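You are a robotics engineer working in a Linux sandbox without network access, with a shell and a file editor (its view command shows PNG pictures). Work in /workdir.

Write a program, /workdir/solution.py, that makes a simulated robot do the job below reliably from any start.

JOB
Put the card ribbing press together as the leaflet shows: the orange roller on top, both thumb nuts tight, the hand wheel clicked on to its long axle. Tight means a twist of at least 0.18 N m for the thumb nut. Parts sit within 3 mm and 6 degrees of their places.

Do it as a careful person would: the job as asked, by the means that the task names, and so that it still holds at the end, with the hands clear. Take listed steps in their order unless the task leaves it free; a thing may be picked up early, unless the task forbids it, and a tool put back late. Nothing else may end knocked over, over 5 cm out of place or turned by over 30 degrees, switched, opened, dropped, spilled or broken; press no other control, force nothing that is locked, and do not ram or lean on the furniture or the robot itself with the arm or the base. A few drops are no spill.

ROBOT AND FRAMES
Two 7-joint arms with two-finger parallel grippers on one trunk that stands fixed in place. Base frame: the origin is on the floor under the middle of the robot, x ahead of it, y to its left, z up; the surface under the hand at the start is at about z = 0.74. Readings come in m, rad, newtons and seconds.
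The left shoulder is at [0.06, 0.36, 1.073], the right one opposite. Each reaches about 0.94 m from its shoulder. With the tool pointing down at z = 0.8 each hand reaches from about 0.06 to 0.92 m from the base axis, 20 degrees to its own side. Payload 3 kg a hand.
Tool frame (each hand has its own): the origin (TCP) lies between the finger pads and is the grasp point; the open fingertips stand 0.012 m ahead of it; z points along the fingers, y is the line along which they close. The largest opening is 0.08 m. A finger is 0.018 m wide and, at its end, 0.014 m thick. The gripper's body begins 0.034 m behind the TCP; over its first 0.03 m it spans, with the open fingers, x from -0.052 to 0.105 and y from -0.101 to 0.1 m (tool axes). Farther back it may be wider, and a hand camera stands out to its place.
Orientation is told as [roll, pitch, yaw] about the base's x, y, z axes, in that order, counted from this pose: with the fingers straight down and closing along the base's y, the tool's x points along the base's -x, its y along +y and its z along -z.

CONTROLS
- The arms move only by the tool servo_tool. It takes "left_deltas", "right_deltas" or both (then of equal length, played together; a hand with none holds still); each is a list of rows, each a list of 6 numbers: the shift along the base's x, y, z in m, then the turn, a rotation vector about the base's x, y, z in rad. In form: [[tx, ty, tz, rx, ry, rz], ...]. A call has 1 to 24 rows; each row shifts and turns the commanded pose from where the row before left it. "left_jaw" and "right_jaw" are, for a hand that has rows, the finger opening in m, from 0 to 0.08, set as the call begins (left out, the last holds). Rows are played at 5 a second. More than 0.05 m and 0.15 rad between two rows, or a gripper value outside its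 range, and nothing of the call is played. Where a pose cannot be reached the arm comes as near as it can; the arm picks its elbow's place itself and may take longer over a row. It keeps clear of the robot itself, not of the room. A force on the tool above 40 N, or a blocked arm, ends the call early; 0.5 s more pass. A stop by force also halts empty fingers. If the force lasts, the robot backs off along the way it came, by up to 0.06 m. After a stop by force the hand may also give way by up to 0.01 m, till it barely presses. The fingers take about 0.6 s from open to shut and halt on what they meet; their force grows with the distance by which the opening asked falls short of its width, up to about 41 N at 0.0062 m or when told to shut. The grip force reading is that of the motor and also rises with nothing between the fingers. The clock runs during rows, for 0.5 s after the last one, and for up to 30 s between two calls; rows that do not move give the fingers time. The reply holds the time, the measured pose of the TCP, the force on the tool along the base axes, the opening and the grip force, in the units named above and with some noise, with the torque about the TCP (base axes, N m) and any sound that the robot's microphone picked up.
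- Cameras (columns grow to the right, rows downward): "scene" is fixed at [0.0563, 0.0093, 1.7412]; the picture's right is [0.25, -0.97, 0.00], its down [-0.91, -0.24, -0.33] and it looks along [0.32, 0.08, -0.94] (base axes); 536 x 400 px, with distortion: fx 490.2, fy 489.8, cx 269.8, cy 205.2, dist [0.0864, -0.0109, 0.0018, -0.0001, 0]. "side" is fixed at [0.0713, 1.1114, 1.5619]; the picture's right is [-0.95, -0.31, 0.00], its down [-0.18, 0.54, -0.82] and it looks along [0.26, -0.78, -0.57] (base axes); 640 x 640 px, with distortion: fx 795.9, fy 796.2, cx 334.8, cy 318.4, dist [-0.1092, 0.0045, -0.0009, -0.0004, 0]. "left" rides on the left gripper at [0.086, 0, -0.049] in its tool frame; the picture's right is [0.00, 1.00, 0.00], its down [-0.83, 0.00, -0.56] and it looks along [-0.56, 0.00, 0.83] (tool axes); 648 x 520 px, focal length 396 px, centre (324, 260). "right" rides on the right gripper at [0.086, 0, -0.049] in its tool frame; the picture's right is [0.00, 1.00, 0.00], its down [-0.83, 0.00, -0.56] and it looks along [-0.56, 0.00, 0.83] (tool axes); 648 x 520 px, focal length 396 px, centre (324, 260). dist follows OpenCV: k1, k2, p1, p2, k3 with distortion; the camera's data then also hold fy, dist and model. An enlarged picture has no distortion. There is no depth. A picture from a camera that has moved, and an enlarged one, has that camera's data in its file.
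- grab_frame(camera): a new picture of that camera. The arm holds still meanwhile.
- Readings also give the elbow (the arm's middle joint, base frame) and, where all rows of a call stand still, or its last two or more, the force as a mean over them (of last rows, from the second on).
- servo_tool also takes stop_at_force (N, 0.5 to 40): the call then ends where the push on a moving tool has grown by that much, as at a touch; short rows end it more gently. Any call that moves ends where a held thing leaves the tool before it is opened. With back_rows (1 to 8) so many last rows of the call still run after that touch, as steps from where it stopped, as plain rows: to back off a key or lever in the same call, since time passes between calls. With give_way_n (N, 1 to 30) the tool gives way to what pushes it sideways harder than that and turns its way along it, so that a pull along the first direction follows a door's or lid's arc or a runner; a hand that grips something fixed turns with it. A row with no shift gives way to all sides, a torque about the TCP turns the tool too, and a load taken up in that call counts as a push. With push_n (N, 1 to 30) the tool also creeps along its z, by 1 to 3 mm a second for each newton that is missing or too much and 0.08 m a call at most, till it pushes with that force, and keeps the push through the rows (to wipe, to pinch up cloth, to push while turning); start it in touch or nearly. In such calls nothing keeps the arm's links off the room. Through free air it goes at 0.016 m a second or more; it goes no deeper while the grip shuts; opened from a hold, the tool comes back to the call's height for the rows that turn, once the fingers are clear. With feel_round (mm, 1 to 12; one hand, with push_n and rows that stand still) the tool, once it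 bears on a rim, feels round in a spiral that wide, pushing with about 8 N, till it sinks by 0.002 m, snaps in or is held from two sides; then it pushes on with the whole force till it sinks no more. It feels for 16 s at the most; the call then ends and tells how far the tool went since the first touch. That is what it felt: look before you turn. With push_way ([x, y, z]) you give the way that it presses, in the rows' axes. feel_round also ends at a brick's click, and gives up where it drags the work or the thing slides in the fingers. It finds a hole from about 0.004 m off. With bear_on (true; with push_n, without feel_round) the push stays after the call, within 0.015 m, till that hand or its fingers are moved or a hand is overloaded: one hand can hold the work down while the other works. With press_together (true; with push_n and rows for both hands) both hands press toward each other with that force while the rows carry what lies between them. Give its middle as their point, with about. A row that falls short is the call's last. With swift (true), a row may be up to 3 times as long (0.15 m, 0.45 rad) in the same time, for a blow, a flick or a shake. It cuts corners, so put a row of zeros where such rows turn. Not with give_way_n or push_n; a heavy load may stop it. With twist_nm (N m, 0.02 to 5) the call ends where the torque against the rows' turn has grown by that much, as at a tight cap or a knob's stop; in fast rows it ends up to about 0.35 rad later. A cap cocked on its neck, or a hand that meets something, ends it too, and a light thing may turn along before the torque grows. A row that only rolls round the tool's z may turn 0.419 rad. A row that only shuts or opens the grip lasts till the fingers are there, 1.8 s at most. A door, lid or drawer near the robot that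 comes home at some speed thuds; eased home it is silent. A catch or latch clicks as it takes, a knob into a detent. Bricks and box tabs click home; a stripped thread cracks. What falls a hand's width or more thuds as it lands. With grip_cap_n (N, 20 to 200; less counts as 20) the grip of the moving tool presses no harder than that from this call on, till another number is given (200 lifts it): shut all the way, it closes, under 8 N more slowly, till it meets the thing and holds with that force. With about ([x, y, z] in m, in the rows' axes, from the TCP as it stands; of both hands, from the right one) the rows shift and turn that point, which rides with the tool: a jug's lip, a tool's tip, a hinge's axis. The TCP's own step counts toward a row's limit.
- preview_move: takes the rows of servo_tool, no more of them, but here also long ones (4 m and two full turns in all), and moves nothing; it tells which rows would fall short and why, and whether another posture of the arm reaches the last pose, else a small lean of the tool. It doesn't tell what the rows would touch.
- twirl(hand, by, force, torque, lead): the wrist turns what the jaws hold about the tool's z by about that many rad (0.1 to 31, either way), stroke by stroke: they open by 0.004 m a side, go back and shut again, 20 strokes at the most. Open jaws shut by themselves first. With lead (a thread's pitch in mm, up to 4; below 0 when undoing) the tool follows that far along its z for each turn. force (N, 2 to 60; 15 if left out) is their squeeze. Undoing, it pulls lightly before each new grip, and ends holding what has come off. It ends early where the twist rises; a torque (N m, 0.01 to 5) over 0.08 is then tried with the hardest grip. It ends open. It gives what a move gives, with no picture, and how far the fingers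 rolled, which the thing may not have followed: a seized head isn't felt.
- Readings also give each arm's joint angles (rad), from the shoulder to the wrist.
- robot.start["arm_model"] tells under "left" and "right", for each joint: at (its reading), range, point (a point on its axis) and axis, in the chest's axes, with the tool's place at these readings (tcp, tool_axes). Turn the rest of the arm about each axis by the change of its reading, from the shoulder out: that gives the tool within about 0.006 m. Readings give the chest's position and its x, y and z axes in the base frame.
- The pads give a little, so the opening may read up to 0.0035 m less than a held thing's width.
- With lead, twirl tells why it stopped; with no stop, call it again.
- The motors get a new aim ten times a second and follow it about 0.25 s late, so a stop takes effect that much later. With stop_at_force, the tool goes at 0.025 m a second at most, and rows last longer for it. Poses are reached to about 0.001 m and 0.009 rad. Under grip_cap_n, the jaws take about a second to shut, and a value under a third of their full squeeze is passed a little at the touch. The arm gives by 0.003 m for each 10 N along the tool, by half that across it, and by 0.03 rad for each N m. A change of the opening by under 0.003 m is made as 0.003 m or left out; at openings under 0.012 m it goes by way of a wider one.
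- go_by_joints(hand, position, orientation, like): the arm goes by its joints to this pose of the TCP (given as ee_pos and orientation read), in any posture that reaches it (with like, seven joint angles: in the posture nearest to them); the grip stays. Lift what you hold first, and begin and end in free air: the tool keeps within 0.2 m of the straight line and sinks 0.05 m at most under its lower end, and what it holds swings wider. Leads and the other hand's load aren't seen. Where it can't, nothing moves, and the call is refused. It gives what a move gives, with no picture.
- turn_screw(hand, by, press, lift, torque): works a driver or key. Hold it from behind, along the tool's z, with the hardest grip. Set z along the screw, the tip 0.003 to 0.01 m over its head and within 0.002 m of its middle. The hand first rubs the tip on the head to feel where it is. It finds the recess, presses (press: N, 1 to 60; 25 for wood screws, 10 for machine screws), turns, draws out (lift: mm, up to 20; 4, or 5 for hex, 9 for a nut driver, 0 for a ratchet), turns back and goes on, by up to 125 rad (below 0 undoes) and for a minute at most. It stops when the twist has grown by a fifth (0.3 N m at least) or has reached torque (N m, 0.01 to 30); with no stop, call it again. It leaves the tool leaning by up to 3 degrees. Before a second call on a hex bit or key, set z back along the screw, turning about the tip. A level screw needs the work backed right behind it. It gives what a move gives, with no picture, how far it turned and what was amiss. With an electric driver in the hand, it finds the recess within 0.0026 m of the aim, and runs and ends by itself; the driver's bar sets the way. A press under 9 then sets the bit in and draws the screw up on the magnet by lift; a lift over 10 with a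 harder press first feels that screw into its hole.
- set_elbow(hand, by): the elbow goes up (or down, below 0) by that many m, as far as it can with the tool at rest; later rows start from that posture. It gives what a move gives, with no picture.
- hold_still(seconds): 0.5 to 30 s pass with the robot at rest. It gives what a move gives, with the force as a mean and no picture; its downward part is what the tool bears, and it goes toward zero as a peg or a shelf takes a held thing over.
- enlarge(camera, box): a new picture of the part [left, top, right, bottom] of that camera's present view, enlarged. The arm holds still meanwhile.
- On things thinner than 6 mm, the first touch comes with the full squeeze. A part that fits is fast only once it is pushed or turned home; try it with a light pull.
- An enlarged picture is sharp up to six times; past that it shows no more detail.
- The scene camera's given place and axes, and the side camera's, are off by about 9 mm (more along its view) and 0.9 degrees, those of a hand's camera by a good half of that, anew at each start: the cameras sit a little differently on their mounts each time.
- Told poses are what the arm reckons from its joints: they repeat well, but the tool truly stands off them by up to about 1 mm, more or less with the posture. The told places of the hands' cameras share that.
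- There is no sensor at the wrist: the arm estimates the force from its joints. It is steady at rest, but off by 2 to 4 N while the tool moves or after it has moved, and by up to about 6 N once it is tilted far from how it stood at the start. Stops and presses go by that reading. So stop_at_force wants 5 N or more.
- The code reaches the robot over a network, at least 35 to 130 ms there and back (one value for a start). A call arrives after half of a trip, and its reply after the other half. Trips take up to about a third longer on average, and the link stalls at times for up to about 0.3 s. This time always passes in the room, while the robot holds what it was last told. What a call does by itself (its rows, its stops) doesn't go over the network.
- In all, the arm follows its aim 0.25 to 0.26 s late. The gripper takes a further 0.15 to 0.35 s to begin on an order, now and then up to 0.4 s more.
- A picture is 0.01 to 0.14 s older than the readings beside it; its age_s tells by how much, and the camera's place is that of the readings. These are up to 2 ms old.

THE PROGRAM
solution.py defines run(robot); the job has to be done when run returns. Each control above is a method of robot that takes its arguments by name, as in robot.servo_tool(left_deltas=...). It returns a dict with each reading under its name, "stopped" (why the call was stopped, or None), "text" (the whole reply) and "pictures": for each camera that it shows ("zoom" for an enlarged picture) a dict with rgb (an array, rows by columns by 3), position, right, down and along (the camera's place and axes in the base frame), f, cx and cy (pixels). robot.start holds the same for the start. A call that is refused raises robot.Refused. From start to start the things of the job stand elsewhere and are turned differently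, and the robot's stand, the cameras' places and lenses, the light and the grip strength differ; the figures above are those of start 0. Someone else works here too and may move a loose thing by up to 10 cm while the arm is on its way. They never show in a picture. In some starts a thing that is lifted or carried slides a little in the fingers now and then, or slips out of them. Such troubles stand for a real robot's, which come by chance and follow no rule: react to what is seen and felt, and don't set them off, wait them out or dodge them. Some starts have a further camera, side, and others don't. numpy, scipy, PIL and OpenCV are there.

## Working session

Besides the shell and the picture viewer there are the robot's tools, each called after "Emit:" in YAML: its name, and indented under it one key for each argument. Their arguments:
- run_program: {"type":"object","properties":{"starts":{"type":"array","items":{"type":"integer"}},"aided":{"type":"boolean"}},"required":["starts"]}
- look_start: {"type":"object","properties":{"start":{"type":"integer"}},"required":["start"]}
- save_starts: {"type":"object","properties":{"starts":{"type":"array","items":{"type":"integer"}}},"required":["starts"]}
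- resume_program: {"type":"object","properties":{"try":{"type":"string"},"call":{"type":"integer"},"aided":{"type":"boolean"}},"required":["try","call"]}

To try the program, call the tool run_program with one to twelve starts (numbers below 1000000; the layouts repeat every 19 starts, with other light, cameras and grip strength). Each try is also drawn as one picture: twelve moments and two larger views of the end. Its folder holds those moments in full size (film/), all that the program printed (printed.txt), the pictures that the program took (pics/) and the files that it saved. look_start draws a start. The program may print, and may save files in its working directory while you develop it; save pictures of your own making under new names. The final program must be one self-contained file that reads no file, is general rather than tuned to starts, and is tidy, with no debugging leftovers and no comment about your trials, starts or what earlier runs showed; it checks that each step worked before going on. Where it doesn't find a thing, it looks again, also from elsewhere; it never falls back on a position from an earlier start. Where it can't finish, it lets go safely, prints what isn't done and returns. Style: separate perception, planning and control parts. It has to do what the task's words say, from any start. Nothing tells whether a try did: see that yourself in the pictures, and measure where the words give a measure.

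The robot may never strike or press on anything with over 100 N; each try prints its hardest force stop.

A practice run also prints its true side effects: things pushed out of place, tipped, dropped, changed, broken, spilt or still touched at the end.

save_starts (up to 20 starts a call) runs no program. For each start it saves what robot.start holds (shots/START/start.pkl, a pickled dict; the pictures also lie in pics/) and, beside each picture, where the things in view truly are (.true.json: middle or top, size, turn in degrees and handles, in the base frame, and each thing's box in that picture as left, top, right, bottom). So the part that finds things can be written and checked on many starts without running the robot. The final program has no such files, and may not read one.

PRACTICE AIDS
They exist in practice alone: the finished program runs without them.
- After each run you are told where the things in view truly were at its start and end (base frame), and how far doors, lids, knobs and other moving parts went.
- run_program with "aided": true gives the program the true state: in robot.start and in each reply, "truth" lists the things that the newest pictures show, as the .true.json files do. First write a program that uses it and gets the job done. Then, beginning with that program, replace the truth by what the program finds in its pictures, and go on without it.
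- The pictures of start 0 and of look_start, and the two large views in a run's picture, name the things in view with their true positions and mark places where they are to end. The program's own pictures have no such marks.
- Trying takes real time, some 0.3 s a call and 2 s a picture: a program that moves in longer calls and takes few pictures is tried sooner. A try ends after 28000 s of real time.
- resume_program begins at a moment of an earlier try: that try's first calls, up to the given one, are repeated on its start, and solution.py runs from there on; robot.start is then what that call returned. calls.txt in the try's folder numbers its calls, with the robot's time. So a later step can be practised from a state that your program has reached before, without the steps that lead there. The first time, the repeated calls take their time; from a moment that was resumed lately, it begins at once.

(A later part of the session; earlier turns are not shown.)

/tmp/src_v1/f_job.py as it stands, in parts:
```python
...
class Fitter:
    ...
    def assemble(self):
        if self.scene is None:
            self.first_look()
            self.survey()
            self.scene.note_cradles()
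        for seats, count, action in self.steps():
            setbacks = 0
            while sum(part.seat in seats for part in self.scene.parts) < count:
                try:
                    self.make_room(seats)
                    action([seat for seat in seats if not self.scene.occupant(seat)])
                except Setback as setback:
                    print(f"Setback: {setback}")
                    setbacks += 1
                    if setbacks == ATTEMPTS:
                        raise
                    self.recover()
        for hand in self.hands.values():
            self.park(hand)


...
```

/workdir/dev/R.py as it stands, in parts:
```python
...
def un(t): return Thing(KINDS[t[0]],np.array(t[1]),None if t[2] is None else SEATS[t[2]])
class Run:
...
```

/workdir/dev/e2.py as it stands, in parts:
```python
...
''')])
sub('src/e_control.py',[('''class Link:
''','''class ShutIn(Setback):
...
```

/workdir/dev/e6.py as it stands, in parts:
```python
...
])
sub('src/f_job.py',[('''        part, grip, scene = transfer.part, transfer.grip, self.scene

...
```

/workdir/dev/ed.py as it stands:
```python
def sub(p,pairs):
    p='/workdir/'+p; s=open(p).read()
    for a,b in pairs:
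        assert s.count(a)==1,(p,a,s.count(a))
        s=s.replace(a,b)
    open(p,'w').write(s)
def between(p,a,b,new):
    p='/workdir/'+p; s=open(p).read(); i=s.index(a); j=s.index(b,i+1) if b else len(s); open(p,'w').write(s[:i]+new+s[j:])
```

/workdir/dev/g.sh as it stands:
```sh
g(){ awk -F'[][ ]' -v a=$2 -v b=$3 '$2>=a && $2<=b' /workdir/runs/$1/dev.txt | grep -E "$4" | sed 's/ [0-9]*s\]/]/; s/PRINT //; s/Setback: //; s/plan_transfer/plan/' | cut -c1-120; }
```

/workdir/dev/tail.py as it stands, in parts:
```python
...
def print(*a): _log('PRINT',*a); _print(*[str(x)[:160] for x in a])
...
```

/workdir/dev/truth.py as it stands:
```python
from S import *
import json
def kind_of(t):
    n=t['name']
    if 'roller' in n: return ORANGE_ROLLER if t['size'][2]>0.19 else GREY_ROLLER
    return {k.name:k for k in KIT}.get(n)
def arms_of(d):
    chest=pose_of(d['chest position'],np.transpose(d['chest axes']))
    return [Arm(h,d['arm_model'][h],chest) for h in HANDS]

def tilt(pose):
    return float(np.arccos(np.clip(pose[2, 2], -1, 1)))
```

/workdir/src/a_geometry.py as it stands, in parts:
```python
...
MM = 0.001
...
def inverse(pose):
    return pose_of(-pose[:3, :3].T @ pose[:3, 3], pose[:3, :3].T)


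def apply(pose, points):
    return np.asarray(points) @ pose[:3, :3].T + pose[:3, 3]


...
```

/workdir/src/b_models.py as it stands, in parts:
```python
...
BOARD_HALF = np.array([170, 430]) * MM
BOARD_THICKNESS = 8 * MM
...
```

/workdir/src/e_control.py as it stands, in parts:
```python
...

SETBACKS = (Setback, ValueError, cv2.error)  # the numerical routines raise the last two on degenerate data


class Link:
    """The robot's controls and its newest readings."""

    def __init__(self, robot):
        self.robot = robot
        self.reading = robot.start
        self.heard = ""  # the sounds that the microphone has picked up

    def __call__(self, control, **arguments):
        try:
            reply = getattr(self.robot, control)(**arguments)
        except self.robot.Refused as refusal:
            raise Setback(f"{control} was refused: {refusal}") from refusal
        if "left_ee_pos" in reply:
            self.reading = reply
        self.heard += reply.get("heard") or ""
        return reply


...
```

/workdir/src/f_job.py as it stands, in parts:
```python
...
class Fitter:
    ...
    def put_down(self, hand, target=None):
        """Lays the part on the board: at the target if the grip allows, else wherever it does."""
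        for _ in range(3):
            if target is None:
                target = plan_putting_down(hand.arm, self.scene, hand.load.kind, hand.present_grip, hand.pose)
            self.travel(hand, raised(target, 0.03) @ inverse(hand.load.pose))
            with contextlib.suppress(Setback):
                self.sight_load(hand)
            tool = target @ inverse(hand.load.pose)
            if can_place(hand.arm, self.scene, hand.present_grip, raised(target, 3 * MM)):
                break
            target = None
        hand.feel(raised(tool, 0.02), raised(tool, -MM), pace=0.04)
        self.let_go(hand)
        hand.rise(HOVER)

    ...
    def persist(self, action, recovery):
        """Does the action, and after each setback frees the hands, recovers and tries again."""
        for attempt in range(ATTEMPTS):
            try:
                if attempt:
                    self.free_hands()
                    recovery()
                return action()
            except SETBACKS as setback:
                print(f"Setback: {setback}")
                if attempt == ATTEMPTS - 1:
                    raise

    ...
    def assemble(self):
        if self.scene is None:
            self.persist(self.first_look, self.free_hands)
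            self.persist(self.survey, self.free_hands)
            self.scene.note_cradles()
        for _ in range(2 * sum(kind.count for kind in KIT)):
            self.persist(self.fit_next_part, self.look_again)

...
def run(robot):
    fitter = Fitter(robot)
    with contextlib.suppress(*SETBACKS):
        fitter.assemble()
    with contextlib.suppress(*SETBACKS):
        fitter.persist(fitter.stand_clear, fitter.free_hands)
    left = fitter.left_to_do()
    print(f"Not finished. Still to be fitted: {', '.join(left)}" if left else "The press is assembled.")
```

Emit:
resume_program:
  try: "040_start167"
  call: 65

```text
start 167: the program ran to its end; ended at 220 s after 58 calls; force stops 0; side effects: none; picture: runs/042_start167/film.png
truly, at the start (base frame, m): press frame middle [0.579, 0.002, 0.802], turned -90.0 degrees; bearing block middle [0.609, 0.127, 0.763], turned -88.0 degrees; bearing block middle [0.514, 0.175, 0.763], turned -86.0 degrees; bearing block middle [0.597, 0.427, 0.763], turned -49.0 degrees; bearing block middle [0.476, 0.401, 0.763], turned -173.0 degrees; ribbed roller middle [0.462, 0.271, 0.765], turned -1.0 degrees; ribbed roller middle [0.466, -0.278, 0.765], turned 5.0 degrees; feed platform middle [0.621, 0.306, 0.777], turned 94.0 degrees; feed platform middle [0.596, -0.242, 0.777], turned 113.0 degrees; top plate middle [0.429, 0.001, 0.756], turned -90.0 degrees; thumb nut middle [0.352, -0.037, 0.755], turned -78.0 degrees; thumb nut middle [0.417, -0.176, 0.755], turned 164.0 degrees; hand wheel middle [0.551, -0.328, 0.776], turned -93.0 degrees; ribbing press leaflet middle [0.829, -0.104, 0.873], turned -83.0 degrees; black project board middle [0.519, 0.002, 0.751], turned -90.0 degrees
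truly, at the end (base frame, m): press frame middle [0.579, 0.002, 0.802], turned -90.0 degrees; bearing block middle [0.609, 0.127, 0.763], turned -88.0 degrees; bearing block middle [0.58, -0.073, 0.787], turned -90.0 degrees; bearing block middle [0.578, 0.077, 0.787], turned -89.0 degrees; bearing block middle [0.476, 0.401, 0.763], turned -173.0 degrees; ribbed roller middle [0.579, 0.002, 0.792], turned 1.0 degrees; ribbed roller middle [0.466, -0.278, 0.765], turned 5.0 degrees; feed platform middle [0.621, 0.306, 0.777], turned 94.0 degrees; feed platform middle [0.596, -0.242, 0.777], turned 113.0 degrees; top plate middle [0.429, 0.001, 0.756], turned -90.0 degrees; thumb nut middle [0.352, -0.037, 0.755], turned -78.0 degrees; thumb nut middle [0.417, -0.176, 0.755], turned 164.0 degrees; hand wheel middle [0.551, -0.328, 0.776], turned -100.0 degrees; black project board middle [0.519, 0.002, 0.751], turned -90.0 degrees; ribbing press leaflet middle [0.829, -0.104, 0.873], turned -83.0 degrees
```

```bash
cd /workdir && python - <<'E'
import sys; sys.path.insert(0,'dev')
from ed import *
sub('src/e_control.py',[
('''class Link:
''','''SETBACKS = (Setback, ValueError, cv2.error)  # the numerical routines raise the last two on degenerate data


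class Link:
''')])
sub('src/f_job.py',[
('''            except Setback as setback:
''','''            except SETBACKS as setback:
'''),
('''    with contextlib.suppress(Setback):
        fitter.assemble()
    with contextlib.suppress(Setback):
''','''    with contextlib.suppress(*SETBACKS):
        fitter.assemble()
    with contextlib.suppress(*SETBACKS):
''')])
E
python dev/build.py final && python dev/lint.py; python dev/build.py
```

```text
unused def run
look 2449 print(f"Setback: {setback}")
look 2503 print(f"Not finished. Still to be fitted: {', '.join(left)}" if left else "The press is assembled.")
```

Emit:
run_program:
  starts: [183,184,185,186,187,188,189,190,191,192,193,194]

```text
start 183: the program ran to its end; ended at 763 s after 374 calls; force stops 0; side effects: none; picture: runs/043_start183/film.png
truly, at the start (base frame, m): press frame middle [0.595, -0.219, 0.802], turned -89.0 degrees; bearing block middle [0.343, 0.102, 0.759], turned 88.0 degrees; bearing block middle [0.595, 0.192, 0.763], turned 70.0 degrees; bearing block middle [0.52, 0.335, 0.763], turned 27.0 degrees; bearing block middle [0.673, 0.304, 0.763], turned -124.0 degrees; ribbed roller middle [0.473, 0.24, 0.765], turned 4.0 degrees; ribbed roller middle [0.47, -0.309, 0.765], turned 9.0 degrees; feed platform middle [0.602, 0.122, 0.777], turned -9.0 degrees; feed platform middle [0.745, -0.381, 0.761], turned 111.0 degrees; top plate middle [0.42, -0.015, 0.756], turned 60.0 degrees; thumb nut middle [0.382, 0.148, 0.755], turned -15.0 degrees; thumb nut middle [0.379, -0.228, 0.755], turned 27.0 degrees; hand wheel middle [0.554, -0.361, 0.776], turned -92.0 degrees; ribbing press leaflet middle [0.818, -0.063, 0.873], turned -89.0 degrees; black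 project board middle [0.526, -0.031, 0.751], turned -90.0 degrees
truly, at the end (base frame, m): press frame middle [0.595, -0.219, 0.802], turned -89.0 degrees; bearing block middle [0.597, -0.294, 0.787], turned -88.0 degrees; bearing block middle [0.594, -0.144, 0.817], turned 91.0 degrees; bearing block middle [0.597, -0.294, 0.817], turned -89.0 degrees; bearing block middle [0.593, -0.144, 0.787], turned -89.0 degrees; ribbed roller middle [0.595, -0.22, 0.792], turned 2.0 degrees; ribbed roller middle [0.596, -0.228, 0.822], turned -179.0 degrees; feed platform middle [0.642, -0.218, 0.791], turned -89.0 degrees; feed platform middle [0.548, -0.22, 0.791], turned 91.0 degrees; top plate middle [0.42, -0.015, 0.756], turned 60.0 degrees; thumb nut middle [0.382, 0.148, 0.755], turned -15.0 degrees; thumb nut middle [0.379, -0.228, 0.755], turned 27.0 degrees; hand wheel middle [0.554, -0.361, 0.776], turned -110.0 degrees
Setback: the bearing block is not where it was
Setback: stopped in row 5 (right hand): the held thing left the tool
Setback: there is no way to take the part
Setback: there is no way to take the part
Setback: there is no way to take the part
Setback: there is no way to take the part
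Setback: there is no way to take the part
Setback: there is no way to take the part
Setback: there is no way to take the part
Not finished. Still to be fitted: top plate, hand wheel, thumb nut

start 184: the program ran to its end; ended at 1097 s after 450 calls; force stops 0; side effects: none; picture: runs/043_start184/film.png
truly, at the start (base frame, m): press frame middle [0.623, -0.023, 0.802], turned 8.0 degrees; bearing block middle [0.595, 0.103, 0.763], turned -118.0 degrees; bearing block middle [0.44, 0.272, 0.763], turned 104.0 degrees; bearing block middle [0.625, 0.292, 0.763], turned 167.0 degrees; bearing block middle [0.571, 0.376, 0.763], turned -57.0 degrees; ribbed roller middle [0.52, 0.32, 0.765], turned 2.0 degrees; ribbed roller middle [0.52, -0.229, 0.765], turned 9.0 degrees; feed platform middle [0.737, 0.342, 0.777], turned -102.0 degrees; feed platform middle [0.738, -0.247, 0.777], turned 107.0 degrees; top plate middle [0.416, -0.032, 0.756], turned 82.0 degrees; thumb nut middle [0.577, 0.425, 0.755], turned -4.0 degrees; thumb nut middle [0.715, 0.093, 0.755], turned 80.0 degrees; hand wheel middle [0.605, -0.28, 0.776], turned -92.0 degrees; black project board middle [0.575, 0.05, 0.751], turned -90.0 degrees; folded teal t-shirt middle [0.745, -0.532, 0.771], turned -89.0 degrees; folded teal t-shirt middle [0.748, -0.528, 0.75], turned -91.0 degrees
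truly, at the end (base frame, m): press frame middle [0.623, -0.023, 0.802], turned 8.0 degrees; bearing block middle [0.548, -0.033, 0.787], turned -172.0 degrees; bearing block middle [0.697, -0.013, 0.787], turned -172.0 degrees; bearing block middle [0.549, -0.033, 0.817], turned 8.0 degrees; bearing block middle [0.697, -0.013, 0.817], turned -172.0 degrees; ribbed roller middle [0.623, -0.024, 0.792], turned 98.0 degrees; ribbed roller middle [0.612, -0.025, 0.822], turned 98.0 degrees; feed platform middle [0.629, -0.069, 0.791], turned -173.0 degrees; feed platform middle [0.617, 0.023, 0.791], turned -172.0 degrees; top plate middle [0.623, -0.023, 0.84], turned -173.0 degrees; thumb nut middle [0.695, 0.006, 0.855], turned -63.0 degrees; thumb nut middle [0.551, -0.052, 0.855], turned 117.0 degrees; hand wheel middle [0.519, -0.038, 0.822], turned 98.0 degrees
Setback: stopped in row 7 (left hand): the held thing left the tool
Setback: the hand wheel is not where it was
The press is assembled.

start 185: the program ran to its end; ended at 971 s after 375 calls; force stops 0; side effects: none; picture: runs/043_start185/film.png
truly, at the start (base frame, m): press frame middle [0.518, 0.029, 0.802], turned 12.0 degrees; bearing block middle [0.494, 0.374, 0.763], turned 157.0 degrees; bearing block middle [0.624, 0.258, 0.763], turned 154.0 degrees; bearing block middle [0.501, -0.104, 0.763], turned 121.0 degrees; bearing block middle [0.523, 0.145, 0.763], turned -91.0 degrees; ribbed roller middle [0.42, 0.27, 0.765], turned -2.0 degrees; ribbed roller middle [0.42, -0.279, 0.765], turned 5.0 degrees; feed platform middle [0.608, 0.356, 0.777], turned -153.0 degrees; feed platform middle [0.634, -0.291, 0.777], turned -52.0 degrees; top plate middle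 [0.336, -0.079, 0.756], turned 100.0 degrees; thumb nut middle [0.348, 0.066, 0.755], turned 147.0 degrees; thumb nut middle [0.591, -0.152, 0.755], turned -54.0 degrees; hand wheel middle [0.505, -0.33, 0.776], turned -92.0 degrees; ribbing press leaflet middle [0.813, 0.01, 0.873], turned -85.0 degrees; black project board middle [0.475, 0.0, 0.751], turned -90.0 degrees; folded teal t-shirt middle [0.646, -0.582, 0.771], turned -89.0 degrees
truly, at the end (base frame, m): press frame middle [0.518, 0.029, 0.802], turned 12.0 degrees; bearing block middle [0.592, 0.045, 0.817], turned 12.0 degrees; bearing block middle [0.591, 0.045, 0.787], turned 12.0 degrees; bearing block middle [0.445, 0.014, 0.817], turned -168.0 degrees; bearing block middle [0.445, 0.013, 0.787], turned 12.0 degrees; ribbed roller middle [0.518, 0.03, 0.792], turned -78.0 degrees; ribbed roller middle [0.509, 0.027, 0.822], turned -78.0 degrees; feed platform middle [0.527, -0.016, 0.791], turned -168.0 degrees; feed platform middle [0.508, 0.075, 0.791], turned 12.0 degrees; top plate middle [0.518, 0.029, 0.84], turned -167.0 degrees; thumb nut middle [0.449, -0.005, 0.855], turned 164.0 degrees; thumb nut middle [0.587, 0.064, 0.855], turned -62.0 degrees; hand wheel middle [0.417, 0.007, 0.822], turned -78.0 degrees
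The press is assembled.

start 186: the program ran to its end; ended at 1102 s after 423 calls; force stops 0; side effects: none; picture: runs/043_start186/film.png
truly, at the start (base frame, m): press frame middle [0.579, 0.002, 0.802], turned -90.0 degrees; bearing block middle [0.609, 0.128, 0.763], turned -88.0 degrees; bearing block middle [0.514, 0.175, 0.763], turned -86.0 degrees; bearing block middle [0.597, 0.428, 0.763], turned -49.0 degrees; bearing block middle [0.476, 0.401, 0.763], turned -173.0 degrees; ribbed roller middle [0.462, 0.272, 0.765], turned -1.0 degrees; ribbed roller middle [0.466, -0.277, 0.765], turned 5.0 degrees; feed platform middle [0.621, 0.306, 0.777], turned 94.0 degrees; feed platform middle [0.596, -0.241, 0.777], turned 113.0 degrees; top plate middle [0.429, 0.001, 0.756], turned -90.0 degrees; thumb nut middle [0.352, -0.037, 0.755], turned -78.0 degrees; thumb nut middle [0.417, -0.176, 0.755], turned 164.0 degrees; hand wheel middle [0.551, -0.328, 0.776], turned -93.0 degrees; ribbing press leaflet middle [0.829, -0.104, 0.873], turned -83.0 degrees; black project board middle [0.519, 0.002, 0.751], turned -90.0 degrees; folded teal t-shirt middle [0.696, -0.582, 0.771], turned -89.0 degrees
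truly, at the end (base frame, m): press frame middle [0.579, 0.003, 0.802], turned -90.0 degrees; bearing block middle [0.579, -0.072, 0.817], turned -90.0 degrees; bearing block middle [0.58, -0.073, 0.787], turned -89.0 degrees; bearing block middle [0.578, 0.077, 0.787], turned -89.0 degrees; bearing block middle [0.579, 0.078, 0.817], turned -90.0 degrees; ribbed roller middle [0.579, 0.002, 0.792], turned 1.0 degrees; ribbed roller middle [0.579, -0.006, 0.822], turned 0.0 degrees; feed platform middle [0.626, 0.003, 0.791], turned 91.0 degrees; feed platform middle [0.532, 0.002, 0.791], turned 90.0 degrees; top plate middle [0.579, 0.002, 0.84], turned -90.0 degrees; thumb nut middle [0.599, -0.072, 0.855], turned -86.0 degrees; thumb nut middle [0.559, 0.077, 0.855], turned 177.0 degrees; hand wheel middle [0.58, -0.101, 0.822], turned 180.0 degrees
The press is assembled.

start 187: the program ran to its end; ended at 1013 s after 409 calls; force stops 0; side effects: none; picture: runs/043_start187/film.png
truly, at the start (base frame, m): press frame middle [0.593, 0.072, 0.802], turned 8.0 degrees; bearing block middle [0.71, 0.429, 0.759], turned 94.0 degrees; bearing block middle [0.52, 0.426, 0.763], turned 1.0 degrees; bearing block middle [0.538, 0.246, 0.763], turned -168.0 degrees; bearing block middle [0.632, 0.254, 0.763], turned 11.0 degrees; ribbed roller middle [0.47, 0.37, 0.765], turned 1.0 degrees; ribbed roller middle [0.47, -0.179, 0.765], turned 5.0 degrees; feed platform middle [0.585, 0.569, 0.761], turned 9.0 degrees; feed platform middle [0.601, -0.141, 0.777], turned 87.0 degrees; top plate middle [0.435, 0.1, 0.756], turned -90.0 degrees; thumb nut middle [0.357, -0.057, 0.755], turned 131.0 degrees; thumb nut middle [0.396,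 -0.201, 0.755], turned 113.0 degrees; hand wheel middle [0.555, -0.23, 0.776], turned -92.0 degrees; folded teal t-shirt middle [0.696, -0.482, 0.771], turned -89.0 degrees; ribbing press leaflet middle [0.827, 0.117, 0.873], turned -89.0 degrees; black project board middle [0.525, 0.1, 0.751], turned -90.0 degrees
truly, at the end (base frame, m): press frame middle [0.593, 0.073, 0.802], turned 8.0 degrees; bearing block middle [0.518, 0.062, 0.817], turned 8.0 degrees; bearing block middle [0.668, 0.084, 0.817], turned -172.0 degrees; bearing block middle [0.518, 0.062, 0.787], turned -172.0 degrees; bearing block middle [0.667, 0.083, 0.787], turned 8.0 degrees; ribbed roller middle [0.593, 0.072, 0.792], turned 98.0 degrees; ribbed roller middle [0.584, 0.072, 0.822], turned 98.0 degrees; feed platform middle [0.6, 0.027, 0.791], turned 8.0 degrees; feed platform middle [0.586, 0.119, 0.791], turned -172.0 degrees; top plate middle [0.593, 0.072, 0.84], turned -172.0 degrees; thumb nut middle [0.664, 0.103, 0.855], turned 155.0 degrees; thumb nut middle [0.521, 0.043, 0.855], turned 147.0 degrees; hand wheel middle [0.49, 0.058, 0.822], turned -82.0 degrees
Setback: the bearing block is not where it was
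The press is assembled.

start 188: the program ran to its end; ended at 1150 s after 482 calls; force stops 0; side effects: none; picture: runs/043_start188/film.png
truly, at the start (base frame, m): press frame middle [0.547, 0.057, 0.802], turned -70.0 degrees; bearing block middle [0.465, 0.409, 0.763], turned 84.0 degrees; bearing block middle [0.289, 0.221, 0.759], turned 137.0 degrees; bearing block middle [0.675, 0.288, 0.753], turned 162.0 degrees; bearing block middle [0.656, 0.402, 0.76], turned -69.0 degrees; ribbed roller middle [0.42, 0.32, 0.765], turned -1.0 degrees; ribbed roller middle [0.42, -0.229, 0.765], turned 3.0 degrees; feed platform middle [0.571, 0.479, 0.777], turned -73.0 degrees; feed platform middle [0.616, -0.218, 0.777], turned -179.0 degrees; top plate middle [0.377, 0.071, 0.756], turned 83.0 degrees; thumb nut middle [0.586, 0.267, 0.755], turned 125.0 degrees; thumb nut middle [0.353, -0.22, 0.755], turned -2.0 degrees; hand wheel middle [0.505, -0.28, 0.776], turned -92.0 degrees; black project board middle [0.475, 0.05, 0.751], turned -90.0 degrees; ribbing press leaflet middle [0.809, 0.006, 0.873], turned -84.0 degrees; folded teal t-shirt middle [0.646, -0.532, 0.771], turned -89.0 degrees
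truly, at the end (base frame, m): press frame middle [0.547, 0.057, 0.802], turned -70.0 degrees; bearing block middle [0.521, 0.128, 0.787], turned 110.0 degrees; bearing block middle [0.521, 0.128, 0.817], turned 110.0 degrees; bearing block middle [0.573, -0.014, 0.817], turned -70.0 degrees; bearing block middle [0.573, -0.013, 0.787], turned -70.0 degrees; ribbed roller middle [0.547, 0.057, 0.792], turned 20.0 degrees; ribbed roller middle [0.55, 0.049, 0.822], turned -160.0 degrees; feed platform middle [0.591, 0.073, 0.791], turned -70.0 degrees; feed platform middle [0.502, 0.041, 0.791], turned -70.0 degrees; top plate middle [0.547, 0.058, 0.84], turned 110.0 degrees; thumb nut middle [0.503, 0.121, 0.855], turned 96.0 degrees; thumb nut middle [0.591, -0.007, 0.855], turned -26.0 degrees; hand wheel middle [0.582, -0.04, 0.822], turned -164.0 degrees
Setback: stopped in row 6 (right hand): the held thing left the tool
Setback: stopped in row 5 (left hand): the held thing left the tool
The press is assembled.

start 189: the program ran to its end; ended at 1068 s after 433 calls; force stops 0; side effects: none; picture: runs/043_start189/film.png
truly, at the start (base frame, m): press frame middle [0.526, 0.064, 0.802], turned -89.0 degrees; bearing block middle [0.634, 0.052, 0.763], turned -157.0 degrees; bearing block middle [0.473, 0.248, 0.763], turned -4.0 degrees; bearing block middle [0.456, 0.424, 0.763], turned 119.0 degrees; bearing block middle [0.474, 0.352, 0.763], turned -160.0 degrees; ribbed roller middle [0.406, 0.332, 0.765], turned 0.0 degrees; ribbed roller middle [0.417, -0.217, 0.765], turned 3.0 degrees; feed platform middle [0.617, 0.448, 0.777], turned 143.0 degrees; feed platform middle [0.652, -0.256, 0.775], turned 13.0 degrees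; top plate middle [0.385, 0.071, 0.756], turned 74.0 degrees; thumb nut middle [0.562, 0.213, 0.755], turned 153.0 degrees; thumb nut middle [0.608, -0.336, 0.755], turned 50.0 degrees; hand wheel middle [0.503, -0.266, 0.776], turned -93.0 degrees; ribbing press leaflet middle [0.815, 0.013, 0.873], turned -94.0 degrees; black project board middle [0.466, 0.063, 0.751], turned -89.0 degrees; folded teal t-shirt middle [0.645, -0.532, 0.771], turned -89.0 degrees
truly, at the end (base frame, m): press frame middle [0.526, 0.064, 0.802], turned -89.0 degrees; bearing block middle [0.527, -0.011, 0.817], turned -89.0 degrees; bearing block middle [0.527, -0.011, 0.787], turned -89.0 degrees; bearing block middle [0.525, 0.14, 0.787], turned 91.0 degrees; bearing block middle [0.525, 0.14, 0.817], turned -89.0 degrees; ribbed roller middle [0.527, 0.064, 0.792], turned 1.0 degrees; ribbed roller middle [0.527, 0.055, 0.822], turned -179.0 degrees; feed platform middle [0.573, 0.065, 0.791], turned 92.0 degrees; feed platform middle [0.479, 0.063, 0.791], turned 91.0 degrees; top plate middle [0.527, 0.065, 0.84], turned 91.0 degrees; thumb nut middle [0.547, -0.01, 0.855], turned -115.0 degrees; thumb nut middle [0.505, 0.139, 0.855], turned 72.0 degrees; hand wheel middle [0.528, -0.04, 0.822], turned 1.0 degrees
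Setback: the thumb nut is not where it was
The press is assembled.

start 190: the program ran to its end; ended at 972 s after 386 calls; force stops 0; side effects: none; picture: runs/043_start190/film.png
truly, at the start (base frame, m): press frame middle [0.484, 0.109, 0.802], turned -89.0 degrees; bearing block middle [0.569, 0.462, 0.763], turned 138.0 degrees; bearing block middle [0.277, 0.354, 0.763], turned 74.0 degrees; bearing block middle [0.582, 0.236, 0.763], turned -116.0 degrees; bearing block middle [0.272, 0.304, 0.763], turned 58.0 degrees; ribbed roller middle [0.364, 0.377, 0.765], turned 0.0 degrees; ribbed roller middle [0.374, -0.172, 0.765], turned 6.0 degrees; feed platform middle [0.456, 0.443, 0.777], turned -16.0 degrees; feed platform middle [0.587, -0.173, 0.777], turned 17.0 degrees; top plate middle [0.352, 0.037, 0.756], turned 89.0 degrees; thumb nut middle [0.362, 0.251, 0.755], turned 39.0 degrees; thumb nut middle [0.277, 0.097, 0.755], turned -108.0 degrees; hand wheel middle [0.46, -0.222, 0.776], turned -92.0 degrees; black project board middle [0.424, 0.108, 0.751], turned -89.0 degrees; ribbing press leaflet middle [0.765, 0.145, 0.873], turned -87.0 degrees; folded teal t-shirt middle [0.596, -0.482, 0.771], turned -89.0 degrees
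truly, at the end (base frame, m): press frame middle [0.484, 0.109, 0.802], turned -89.0 degrees; bearing block middle [0.483, 0.184, 0.787], turned 91.0 degrees; bearing block middle [0.485, 0.034, 0.817], turned -89.0 degrees; bearing block middle [0.485, 0.034, 0.787], turned -89.0 degrees; bearing block middle [0.483, 0.184, 0.817], turned 91.0 degrees; ribbed roller middle [0.484, 0.108, 0.792], turned 1.0 degrees; ribbed roller middle [0.485, 0.099, 0.822], turned 1.0 degrees; feed platform middle [0.436, 0.108, 0.791], turned -89.0 degrees; feed platform middle [0.531, 0.109, 0.791], turned 91.0 degrees; top plate middle [0.484, 0.11, 0.84], turned 91.0 degrees; thumb nut middle [0.505, 0.034, 0.855], turned 62.0 degrees; thumb nut middle [0.463, 0.183, 0.855], turned -127.0 degrees; hand wheel middle [0.486, 0.005, 0.822], turned -180.0 degrees
The press is assembled.

start 191: the program ran to its end; ended at 1082 s after 437 calls; force stops 0; side effects: none; picture: runs/043_start191/film.png
truly, at the start (base frame, m): press frame middle [0.6, -0.016, 0.802], turned -6.0 degrees; bearing block middle [0.551, -0.144, 0.763], turned -126.0 degrees; bearing block middle [0.424, 0.124, 0.763], turned -29.0 degrees; bearing block middle [0.397, 0.242, 0.763], turned -76.0 degrees; bearing block middle [0.559, 0.107, 0.763], turned -138.0 degrees; ribbed roller middle [0.465, 0.267, 0.765], turned -1.0 degrees; ribbed roller middle [0.457, -0.282, 0.765], turned 5.0 degrees; feed platform middle [0.625, 0.382, 0.777], turned -27.0 degrees; feed platform middle [0.671, -0.383, 0.777], turned 35.0 degrees; top plate middle [0.426, -0.003, 0.756], turned -91.0 degrees; thumb nut middle [0.409, -0.133, 0.755], turned 95.0 degrees; thumb nut middle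 [0.592, -0.216, 0.755], turned -44.0 degrees; hand wheel middle [0.541, -0.335, 0.776], turned -91.0 degrees; black project board middle [0.516, -0.004, 0.751], turned -91.0 degrees; ribbing press leaflet middle [0.852, 0.006, 0.873], turned -100.0 degrees
truly, at the end (base frame, m): press frame middle [0.601, -0.016, 0.802], turned -5.0 degrees; bearing block middle [0.675, -0.023, 0.787], turned 175.0 degrees; bearing block middle [0.526, -0.009, 0.787], turned -5.0 degrees; bearing block middle [0.526, -0.01, 0.817], turned -5.0 degrees; bearing block middle [0.676, -0.022, 0.817], turned 175.0 degrees; ribbed roller middle [0.601, -0.016, 0.792], turned -95.0 degrees; ribbed roller middle [0.592, -0.015, 0.822], turned 85.0 degrees; feed platform middle [0.597, -0.062, 0.791], turned 175.0 degrees; feed platform middle [0.604, 0.031, 0.791], turned 175.0 degrees; top plate middle [0.601, -0.016, 0.84], turned 175.0 degrees; thumb nut middle [0.677, -0.003, 0.855], turned 111.0 degrees; thumb nut middle [0.524, -0.029, 0.855], turned -32.0 degrees; hand wheel middle [0.497, -0.007, 0.822], turned 85.0 degrees
Setback: stopped in row 4 (left hand): the held thing left the tool
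The press is assembled.

start 192: the program ran to its end; ended at 981 s after 381 calls; force stops 0; side effects: none; picture: runs/043_start192/film.png
truly, at the start (base frame, m): press frame middle [0.541, 0.114, 0.802], turned -89.0 degrees; bearing block middle [0.353, 0.446, 0.763], turned -30.0 degrees; bearing block middle [0.608, 0.388, 0.763], turned -112.0 degrees; bearing block middle [0.458, 0.523, 0.763], turned -171.0 degrees; bearing block middle [0.5, 0.345, 0.763], turned -106.0 degrees; ribbed roller middle [0.424, 0.383, 0.765], turned -3.0 degrees; ribbed roller middle [0.429, -0.166, 0.765], turned 4.0 degrees; feed platform middle [0.6, 0.493, 0.777], turned -18.0 degrees; feed platform middle [0.551, -0.059, 0.777], turned 140.0 degrees; top plate middle [0.33, 0.273, 0.756], turned 73.0 degrees; thumb nut middle [0.642, 0.332, 0.755], turned 96.0 degrees; thumb nut middle [0.363, -0.066, 0.755], turned -21.0 degrees; hand wheel middle [0.514, -0.216, 0.776], turned -93.0 degrees; black project board middle [0.481, 0.114, 0.751], turned -89.0 degrees; ribbing press leaflet middle [0.793, 0.158, 0.873], turned -85.0 degrees
truly, at the end (base frame, m): press frame middle [0.541, 0.114, 0.802], turned -89.0 degrees; bearing block middle [0.542, 0.039, 0.817], turned 90.0 degrees; bearing block middle [0.541, 0.19, 0.817], turned 91.0 degrees; bearing block middle [0.542, 0.04, 0.787], turned -89.0 degrees; ribbed roller middle [0.541, 0.115, 0.792], turned 1.0 degrees; ribbed roller middle [0.541, 0.106, 0.822], turned -180.0 degrees; feed platform middle [0.495, 0.113, 0.791], turned -90.0 degrees; feed platform middle [0.588, 0.114, 0.791], turned 90.0 degrees; top plate middle [0.542, 0.114, 0.84], turned 90.0 degrees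; thumb nut middle [0.562, 0.04, 0.855], turned 55.0 degrees; thumb nut middle [0.521, 0.189, 0.855], turned -1.0 degrees; hand wheel middle [0.542, 0.012, 0.822], turned -180.0 degrees
The press is assembled.

start 193: the program ran to its end; ended at 1031 s after 428 calls; force stops 0; side effects: none; picture: runs/043_start193/film.png
truly, at the start (base frame, m): press frame middle [0.636, 0.051, 0.802], turned 73.0 degrees; bearing block middle [0.454, 0.126, 0.763], turned 48.0 degrees; bearing block middle [0.833, 0.344, 0.755], turned -26.0 degrees; bearing block middle [0.446, 0.261, 0.763], turned 17.0 degrees; bearing block middle [0.73, 0.246, 0.763], turned 170.0 degrees; ribbed roller middle [0.52, 0.27, 0.765], turned -3.0 degrees; ribbed roller middle [0.52, -0.279, 0.765], turned 4.0 degrees; feed platform middle [0.675, 0.421, 0.777], turned 81.0 degrees; feed platform middle [0.636, -0.412, 0.777], turned -178.0 degrees; top plate middle [0.485, 0.0, 0.756], turned -90.0 degrees; thumb nut middle [0.423, -0.037, 0.755], turned -97.0 degrees; thumb nut middle [0.645, -0.231, 0.755], turned -158.0 degrees; hand wheel middle [0.605, -0.33, 0.776], turned -91.0 degrees; black project board middle [0.575, 0.0, 0.751], turned -90.0 degrees; ribbing press leaflet middle [0.906, -0.017, 0.873], turned -89.0 degrees; folded teal t-shirt middle [0.746, -0.582, 0.771], turned -89.0 degrees
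truly, at the end (base frame, m): press frame middle [0.636, 0.051, 0.802], turned 73.0 degrees; bearing block middle [0.613, -0.021, 0.817], turned -107.0 degrees; bearing block middle [0.658, 0.123, 0.787], turned -107.0 degrees; bearing block middle [0.614, -0.021, 0.787], turned -107.0 degrees; bearing block middle [0.657, 0.124, 0.817], turned -107.0 degrees; ribbed roller middle [0.636, 0.051, 0.792], turned 163.0 degrees; ribbed roller middle [0.633, 0.044, 0.822], turned -17.0 degrees; feed platform middle [0.68, 0.037, 0.791], turned 72.0 degrees; feed platform middle [0.591, 0.065, 0.791], turned -107.0 degrees; top plate middle [0.636, 0.051, 0.84], turned -107.0 degrees; thumb nut middle [0.632, -0.026, 0.855], turned -133.0 degrees; thumb nut middle [0.639, 0.129, 0.855], turned -157.0 degrees; hand wheel middle [0.605, -0.046, 0.822], turned -17.0 degrees
Setback: stopped in row 9 (right hand): the held thing left the tool
The press is assembled.

start 194: the program ran to its end; ended at 1142 s after 460 calls; force stops 0; side effects: none; picture: runs/043_start194/film.png
truly, at the start (base frame, m): press frame middle [0.598, -0.054, 0.802], turned 87.0 degrees; bearing block middle [0.716, 0.367, 0.763], turned 15.0 degrees; bearing block middle [0.557, 0.145, 0.763], turned 159.0 degrees; bearing block middle [0.553, 0.346, 0.763], turned 168.0 degrees; bearing block middle [0.648, 0.335, 0.763], turned -173.0 degrees; ribbed roller middle [0.507, 0.276, 0.765], turned 2.0 degrees; ribbed roller middle [0.519, -0.273, 0.765], turned 7.0 degrees; feed platform middle [0.679, 0.215, 0.777], turned 74.0 degrees; feed platform middle [0.755, -0.354, 0.776], turned -39.0 degrees; top plate middle [0.461, 0.057, 0.756], turned 88.0 degrees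; thumb nut middle [0.462, 0.206, 0.755], turned -123.0 degrees; thumb nut middle [0.432, -0.251, 0.755], turned -113.0 degrees; hand wheel middle [0.605, -0.322, 0.776], turned -91.0 degrees; black project board middle [0.568, 0.007, 0.751], turned -89.0 degrees; ribbing press leaflet middle [0.906, 0.051, 0.873], turned -89.0 degrees
truly, at the end (base frame, m): press frame middle [0.598, -0.054, 0.802], turned 87.0 degrees; bearing block middle [0.602, 0.02, 0.787], turned 87.0 degrees; bearing block middle [0.595, -0.13, 0.787], turned 87.0 degrees; bearing block middle [0.594, -0.13, 0.817], turned 87.0 degrees; bearing block middle [0.601, 0.021, 0.817], turned -92.0 degrees; ribbed roller middle [0.598, -0.055, 0.792], turned -3.0 degrees; ribbed roller middle [0.597, -0.063, 0.822], turned -2.0 degrees; feed platform middle [0.644, -0.057, 0.791], turned 88.0 degrees; feed platform middle [0.551, -0.052, 0.791], turned -93.0 degrees; top plate middle [0.599, -0.055, 0.84], turned 87.0 degrees; thumb nut middle [0.614, -0.13, 0.855], turned -175.0 degrees; thumb nut middle [0.582, 0.021, 0.855], turned -100.0 degrees; hand wheel middle [0.593, -0.158, 0.822], turned -2.0 degrees
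Setback: stopped in row 8 (right hand): the held thing left the tool
Setback: stopped in row 5 (right hand): the held thing left the tool
The press is assembled.
```

```bash
cd /workdir; cd dev; . g.sh; g 043_start183 150 400 "Setback|plan|left the tool|no way|identify" | head -75
```

```text
[150] identify feed platform m=0.31 at [ 767. -285.  761.] tilt 71  
[151] identify feed platform m=0.58 at [405. 574. 771.] tilt 24  
[152] identify feed platform m=0.36 at [552. 578. 772.] tilt 18  
[153] identify bearing block m=0.88 at [520. 336. 762.] tilt 1  
[154] identify bearing block m=0.79 at [595. 192. 762.] tilt 1  
[155] identify thumb nut m=0.93 at [382. 148. 756.] tilt 4  
[156] identify thumb nut m=0.13 at [ 598. -139.  797.] tilt 99  
[157] identify orange roller m=0.55 at [ 469. -301.  763.] tilt 89  
[158] identify hand wheel m=0.82 at [ 553. -361.  777.] tilt 89  
[159] identify feed platform m=0.15 at [ 672. -475.  787.] tilt 58  
[160] identify feed platform m=0.33 at [ 322. -288.  769.] tilt 7  
[161] identify feed platform m=0.34 at [ 602. -473.  787.] tilt 60  
[162] identify feed platform m=0.82 at [ 745. -381.  759.] tilt 72  
[163] identify thumb nut m=0.93 at [ 378. -228.  756.] tilt 3  
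[163] plan feed platform 0.3 right hold [54 -8 26] gc 0.3 tilt 1 0 slide 0  
[181] plan feed platform 3.9 right hold [54  8 26] gc 0.3 tilt 3 3 slide 0 STOPOVER (14s)
[195] plan feed platform 1.6 left hold [54 -8 26] gc 0.3 tilt 42 30 slide 0  
[215] plan bearing block 0.0 left hold [0 0 7] gc 0.0 tilt 1 0 slide 0  
[231] plan bearing block 1.3 left hold [0 0 7] gc 0.0 tilt 30 30 slide 0  
[248] plan hand wheel 4.1 right hold [0 0 0] gc 0.0 tilt 1 0 slide 0 STOPOVER (4s)
[248] plan hand wheel 1.7 right hold [0 0 0] gc 0.0 tilt 14 15 slide 0  
[248] plan orange roller 1.8 left hold [ 0  0 10] gc 1.1 tilt 15 15 slide 0  
[265] plan_handover NONE 
[265] plan NONE (10s)
[265] plan_dragging NONE 
[265] there is no way to take the part
[272] identify top plate m=0.73 at [422. -17. 750.] tilt 8  
[273] identify hand wheel m=0.17 at [692. 175. 767.] tilt 108  
[274] identify hand wheel m=0.15 at [ 708. -285.  766.] tilt 93  
[275] identify hand wheel m=0.24 at [ 772. -276.  768.] tilt 72  
[276] identify hand wheel m=0.46 at [456. 582. 766.] tilt 96  
[277] identify hand wheel m=0.28 at [569. 582. 768.] tilt 75  
[278] identify hand wheel m=0.15 at [ 872. -284.  758.] tilt 155  
[279] identify hand wheel m=0.25 at [ 914. -343.  758.] tilt 149  
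[280] identify thumb nut m=0.93 at [382. 148. 755.] tilt 4  
[281] identify thumb nut m=0.00 at [ 625. -173.  761.] tilt 90  
[282] identify hand wheel m=0.82 at [ 553. -361.  777.] tilt 89  
[283] identify thumb nut m=0.95 at [ 378. -228.  756.] tilt 3  
[283] plan_handover NONE 
[283] plan NONE (9s)
[283] plan_dragging NONE 
[283] there is no way to take the part
[290] identify top plate m=0.73 at [421. -18. 751.] tilt 8  
[291] identify hand wheel m=0.12 at [ 577. -128.  855.] tilt 108  
[292] identify hand wheel m=0.15 at [ 707. -286.  766.] tilt 92  
[293] identify hand wheel m=0.24 at [ 772. -278.  768.] tilt 72  
[294] identify hand wheel m=0.43 at [454. 581. 766.] tilt 95  
[295] identify hand wheel m=0.37 at [567. 580. 767.] tilt 108  
[296] identify hand wheel m=0.14 at [ 853. -290.  760.] tilt 24  
[297] identify thumb nut m=0.91 at [381. 147. 756.] tilt 5  
[298] identify thumb nut m=0.00 at [ 601. -133.  811.] tilt 91  
[299] identify hand wheel m=0.80 at [ 553. -361.  777.] tilt 89  
[300] identify thumb nut m=0.93 at [ 378. -228.  756.] tilt 3  
[300] plan_handover NONE 
[300] plan NONE (10s)
[300] plan_dragging NONE 
[300] there is no way to take the part
[307] identify top plate m=0.68 at [423. -18. 750.] tilt 8  
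[308] identify hand wheel m=0.13 at [ 580. -124.  859.] tilt 111  
[309] identify hand wheel m=0.17 at [691. 177. 767.] tilt 108  
[310] identify hand wheel m=0.26 at [ 704. -281.  768.] tilt 63  
[311] identify hand wheel m=0.30 at [ 789. -281.  768.] tilt 110  
[312] identify hand wheel m=0.33 at [452. 582. 766.] tilt 97  
[313] identify hand wheel m=0.22 at [565. 582. 767.] tilt 107  
[314] identify hand wheel m=0.12 at [ 855. -274.  766.] tilt 90  
[315] identify hand wheel m=0.20 at [ 921. -276.  768.] tilt 73  
[316] identify thumb nut m=0.89 at [382. 147. 756.] tilt 4  
[317] identify thumb nut m=0.00 at [ 628. -188.  761.] tilt 90  
[318] identify hand wheel m=0.83 at [ 553. -361.  777.] tilt 89  
[319] identify thumb nut m=0.94 at [ 378. -228.  756.] tilt 3  
[319] plan_handover NONE 
[319] plan NONE (9s)
[319] plan_dragging NONE 
[319] there is no way to take the part
[326] identify top plate m=0.75 at [421. -17. 751.] tilt 8  
```

View /workdir/runs/043_start183/film/11_763s.png

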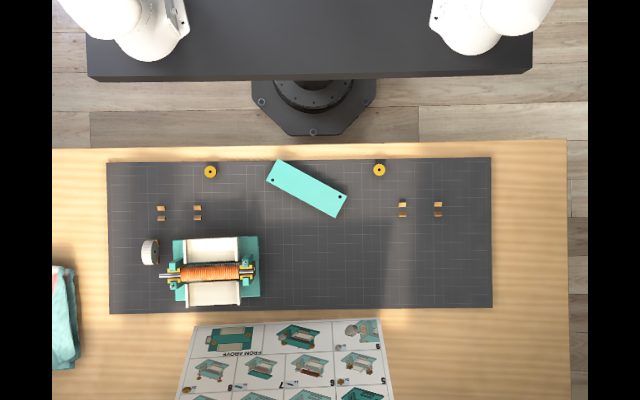

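```bash
cd /workdir/dev; grep "identify top plate" ../runs/043_start183/dev.txt | head -4; python o.py 043_start183 272 326; grep -h "identify top plate" ../runs/04*/dev.txt ../runs/03*/dev.txt | awk '{m=substr($6,3); if (m>0.58) print $(NF-2), $NF}' | sort | uniq -c | sort -k2,2 | awk '{printf "%s:%s/%s ", $1,$2,$3}'
```

```text
[16 16s] identify top plate m=0.72 at [422. -17. 749.] tilt 8  
[51 86s] identify top plate m=0.44 at [ 556. -216.  756.] tilt 6  
[52 86s] identify top plate m=0.73 at [422. -17. 751.] tilt 8  
[145 272s] identify top plate m=0.73 at [421. -18. 749.] tilt 8  
2:749.]/8 3:750.]/8 4:751.]/8 1:753.]/6 1:753.]/7 3:753.]/3 1:754.]/5 5:754.]/3 1:756.]/2 20:756.]/1 24:756.]/0 1:757.]/2 1:757.]/6 1:757.]/8 26:757.]/1 65:757.]/0 1:758.]/10 7:758.]/1 19:758.]/0 1:759.]/0 4:759.]/1 1:760.]/10 2:760.]/3 3:760.]/1 
```

View /workdir/view/m.png

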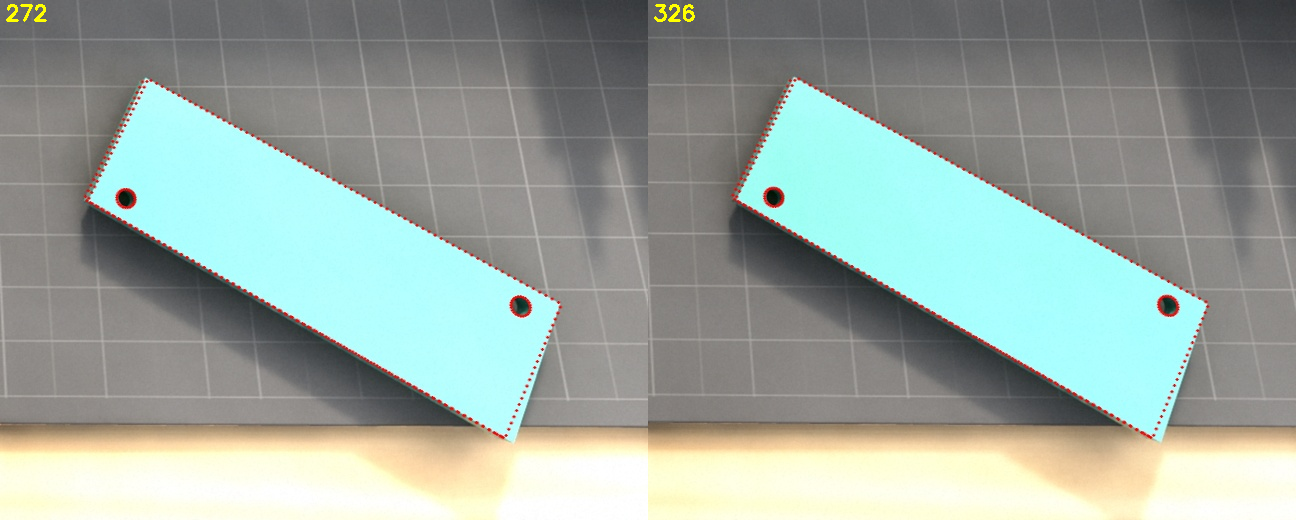

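```bash
cd /workdir; cd dev; cat > t_sunk.py <<'E'
from R import *
import collections
D=collections.defaultdict(list)
for d in sorted(glob.glob('/workdir/runs/0[34]*_start*')):
    n=os.path.basename(d)
    if n[:3] in('033','034','036','039','042') or not os.path.exists(d+'/log.pkl'): continue
    r=Run(n); seen=set()
    for st in r.L['states']:
        if not st['scene']: continue
        b=np.array(st['scene'][0])
        for t in st['scene'][2]:
            key=(t[0],t[1][0][3])
            if t[2] is not None or key in seen: continue
            seen.add(key); p=un(t); pts=apply(p.pose,p.kind.cloud)
            beyond=(np.abs(apply(inverse(b),pts)[:,:2])-BOARD_HALF).max(axis=1)
            D[p.kind.name].append((round(float((b[2,3]-BOARD_THICKNESS*(beyond>-5*MM)-pts[:,2]).max()*1000),1),n[1:3]+':'+n[9:],st['call']))
for k,v in D.items():
    v.sort(); x=np.array([a[0] for a in v]); print(k,len(v),np.percentile(x,[50,90,99]).round(1),[a for a in v[-14:] if a[0]>3])
E
python t_sunk.py | tr -d "'"
```

```text
press frame 4555 [-2.4 -1.9 -1.3] []
feed platform 920 [0.2 1.6 4.9] [(3.9, 32:134, 89), (4.2, 43:190, 33), (4.4, 43:190, 101), (4.7, 30:95, 94), (5.0, 37:137, 52), (5.2, 30:95, 92), (5.2, 31:122, 42), (5.5, 38:156, 45), (5.7, 43:190, 99), (5.8, 38:165, 32), (6.1, 43:194, 41), (7.6, 31:99, 41), (7.6, 31:99, 83), (8.7, 41:171, 30)]
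grey roller 452 [-2.4  2.2  2.9] [(3.1, 35:115, 31), (3.1, 41:181, 32)]
bearing block 2021 [-0.1  1.3  2.5] [(3.1, 38:149, 34), (3.5, 31:111, 33), (4.0, 40:168, 80), (4.3, 30:92, 32), (5.8, 31:113, 34), (5.8, 31:113, 153), (5.8, 43:189, 34), (6.1, 40:170, 33)]
thumb nut 1874 [-100.2   -0.2    0.7] []
top plate 524 [-0.4  0.2  6.9] [(4.6, 40:166, 32), (6.1, 30:90, 31), (6.2, 43:183, 300), (6.3, 43:183, 337), (6.4, 43:183, 355), (6.5, 43:183, 73), (7.0, 43:183, 319), (7.3, 31:113, 153), (7.5, 43:183, 283), (7.8, 43:183, 372), (8.2, 43:183, 37), (9.1, 43:183, 163)]
orange roller 474 [-2.6  0.7  1.3] []
hand wheel 599 [-2.3 -0.2  1.2] []
```

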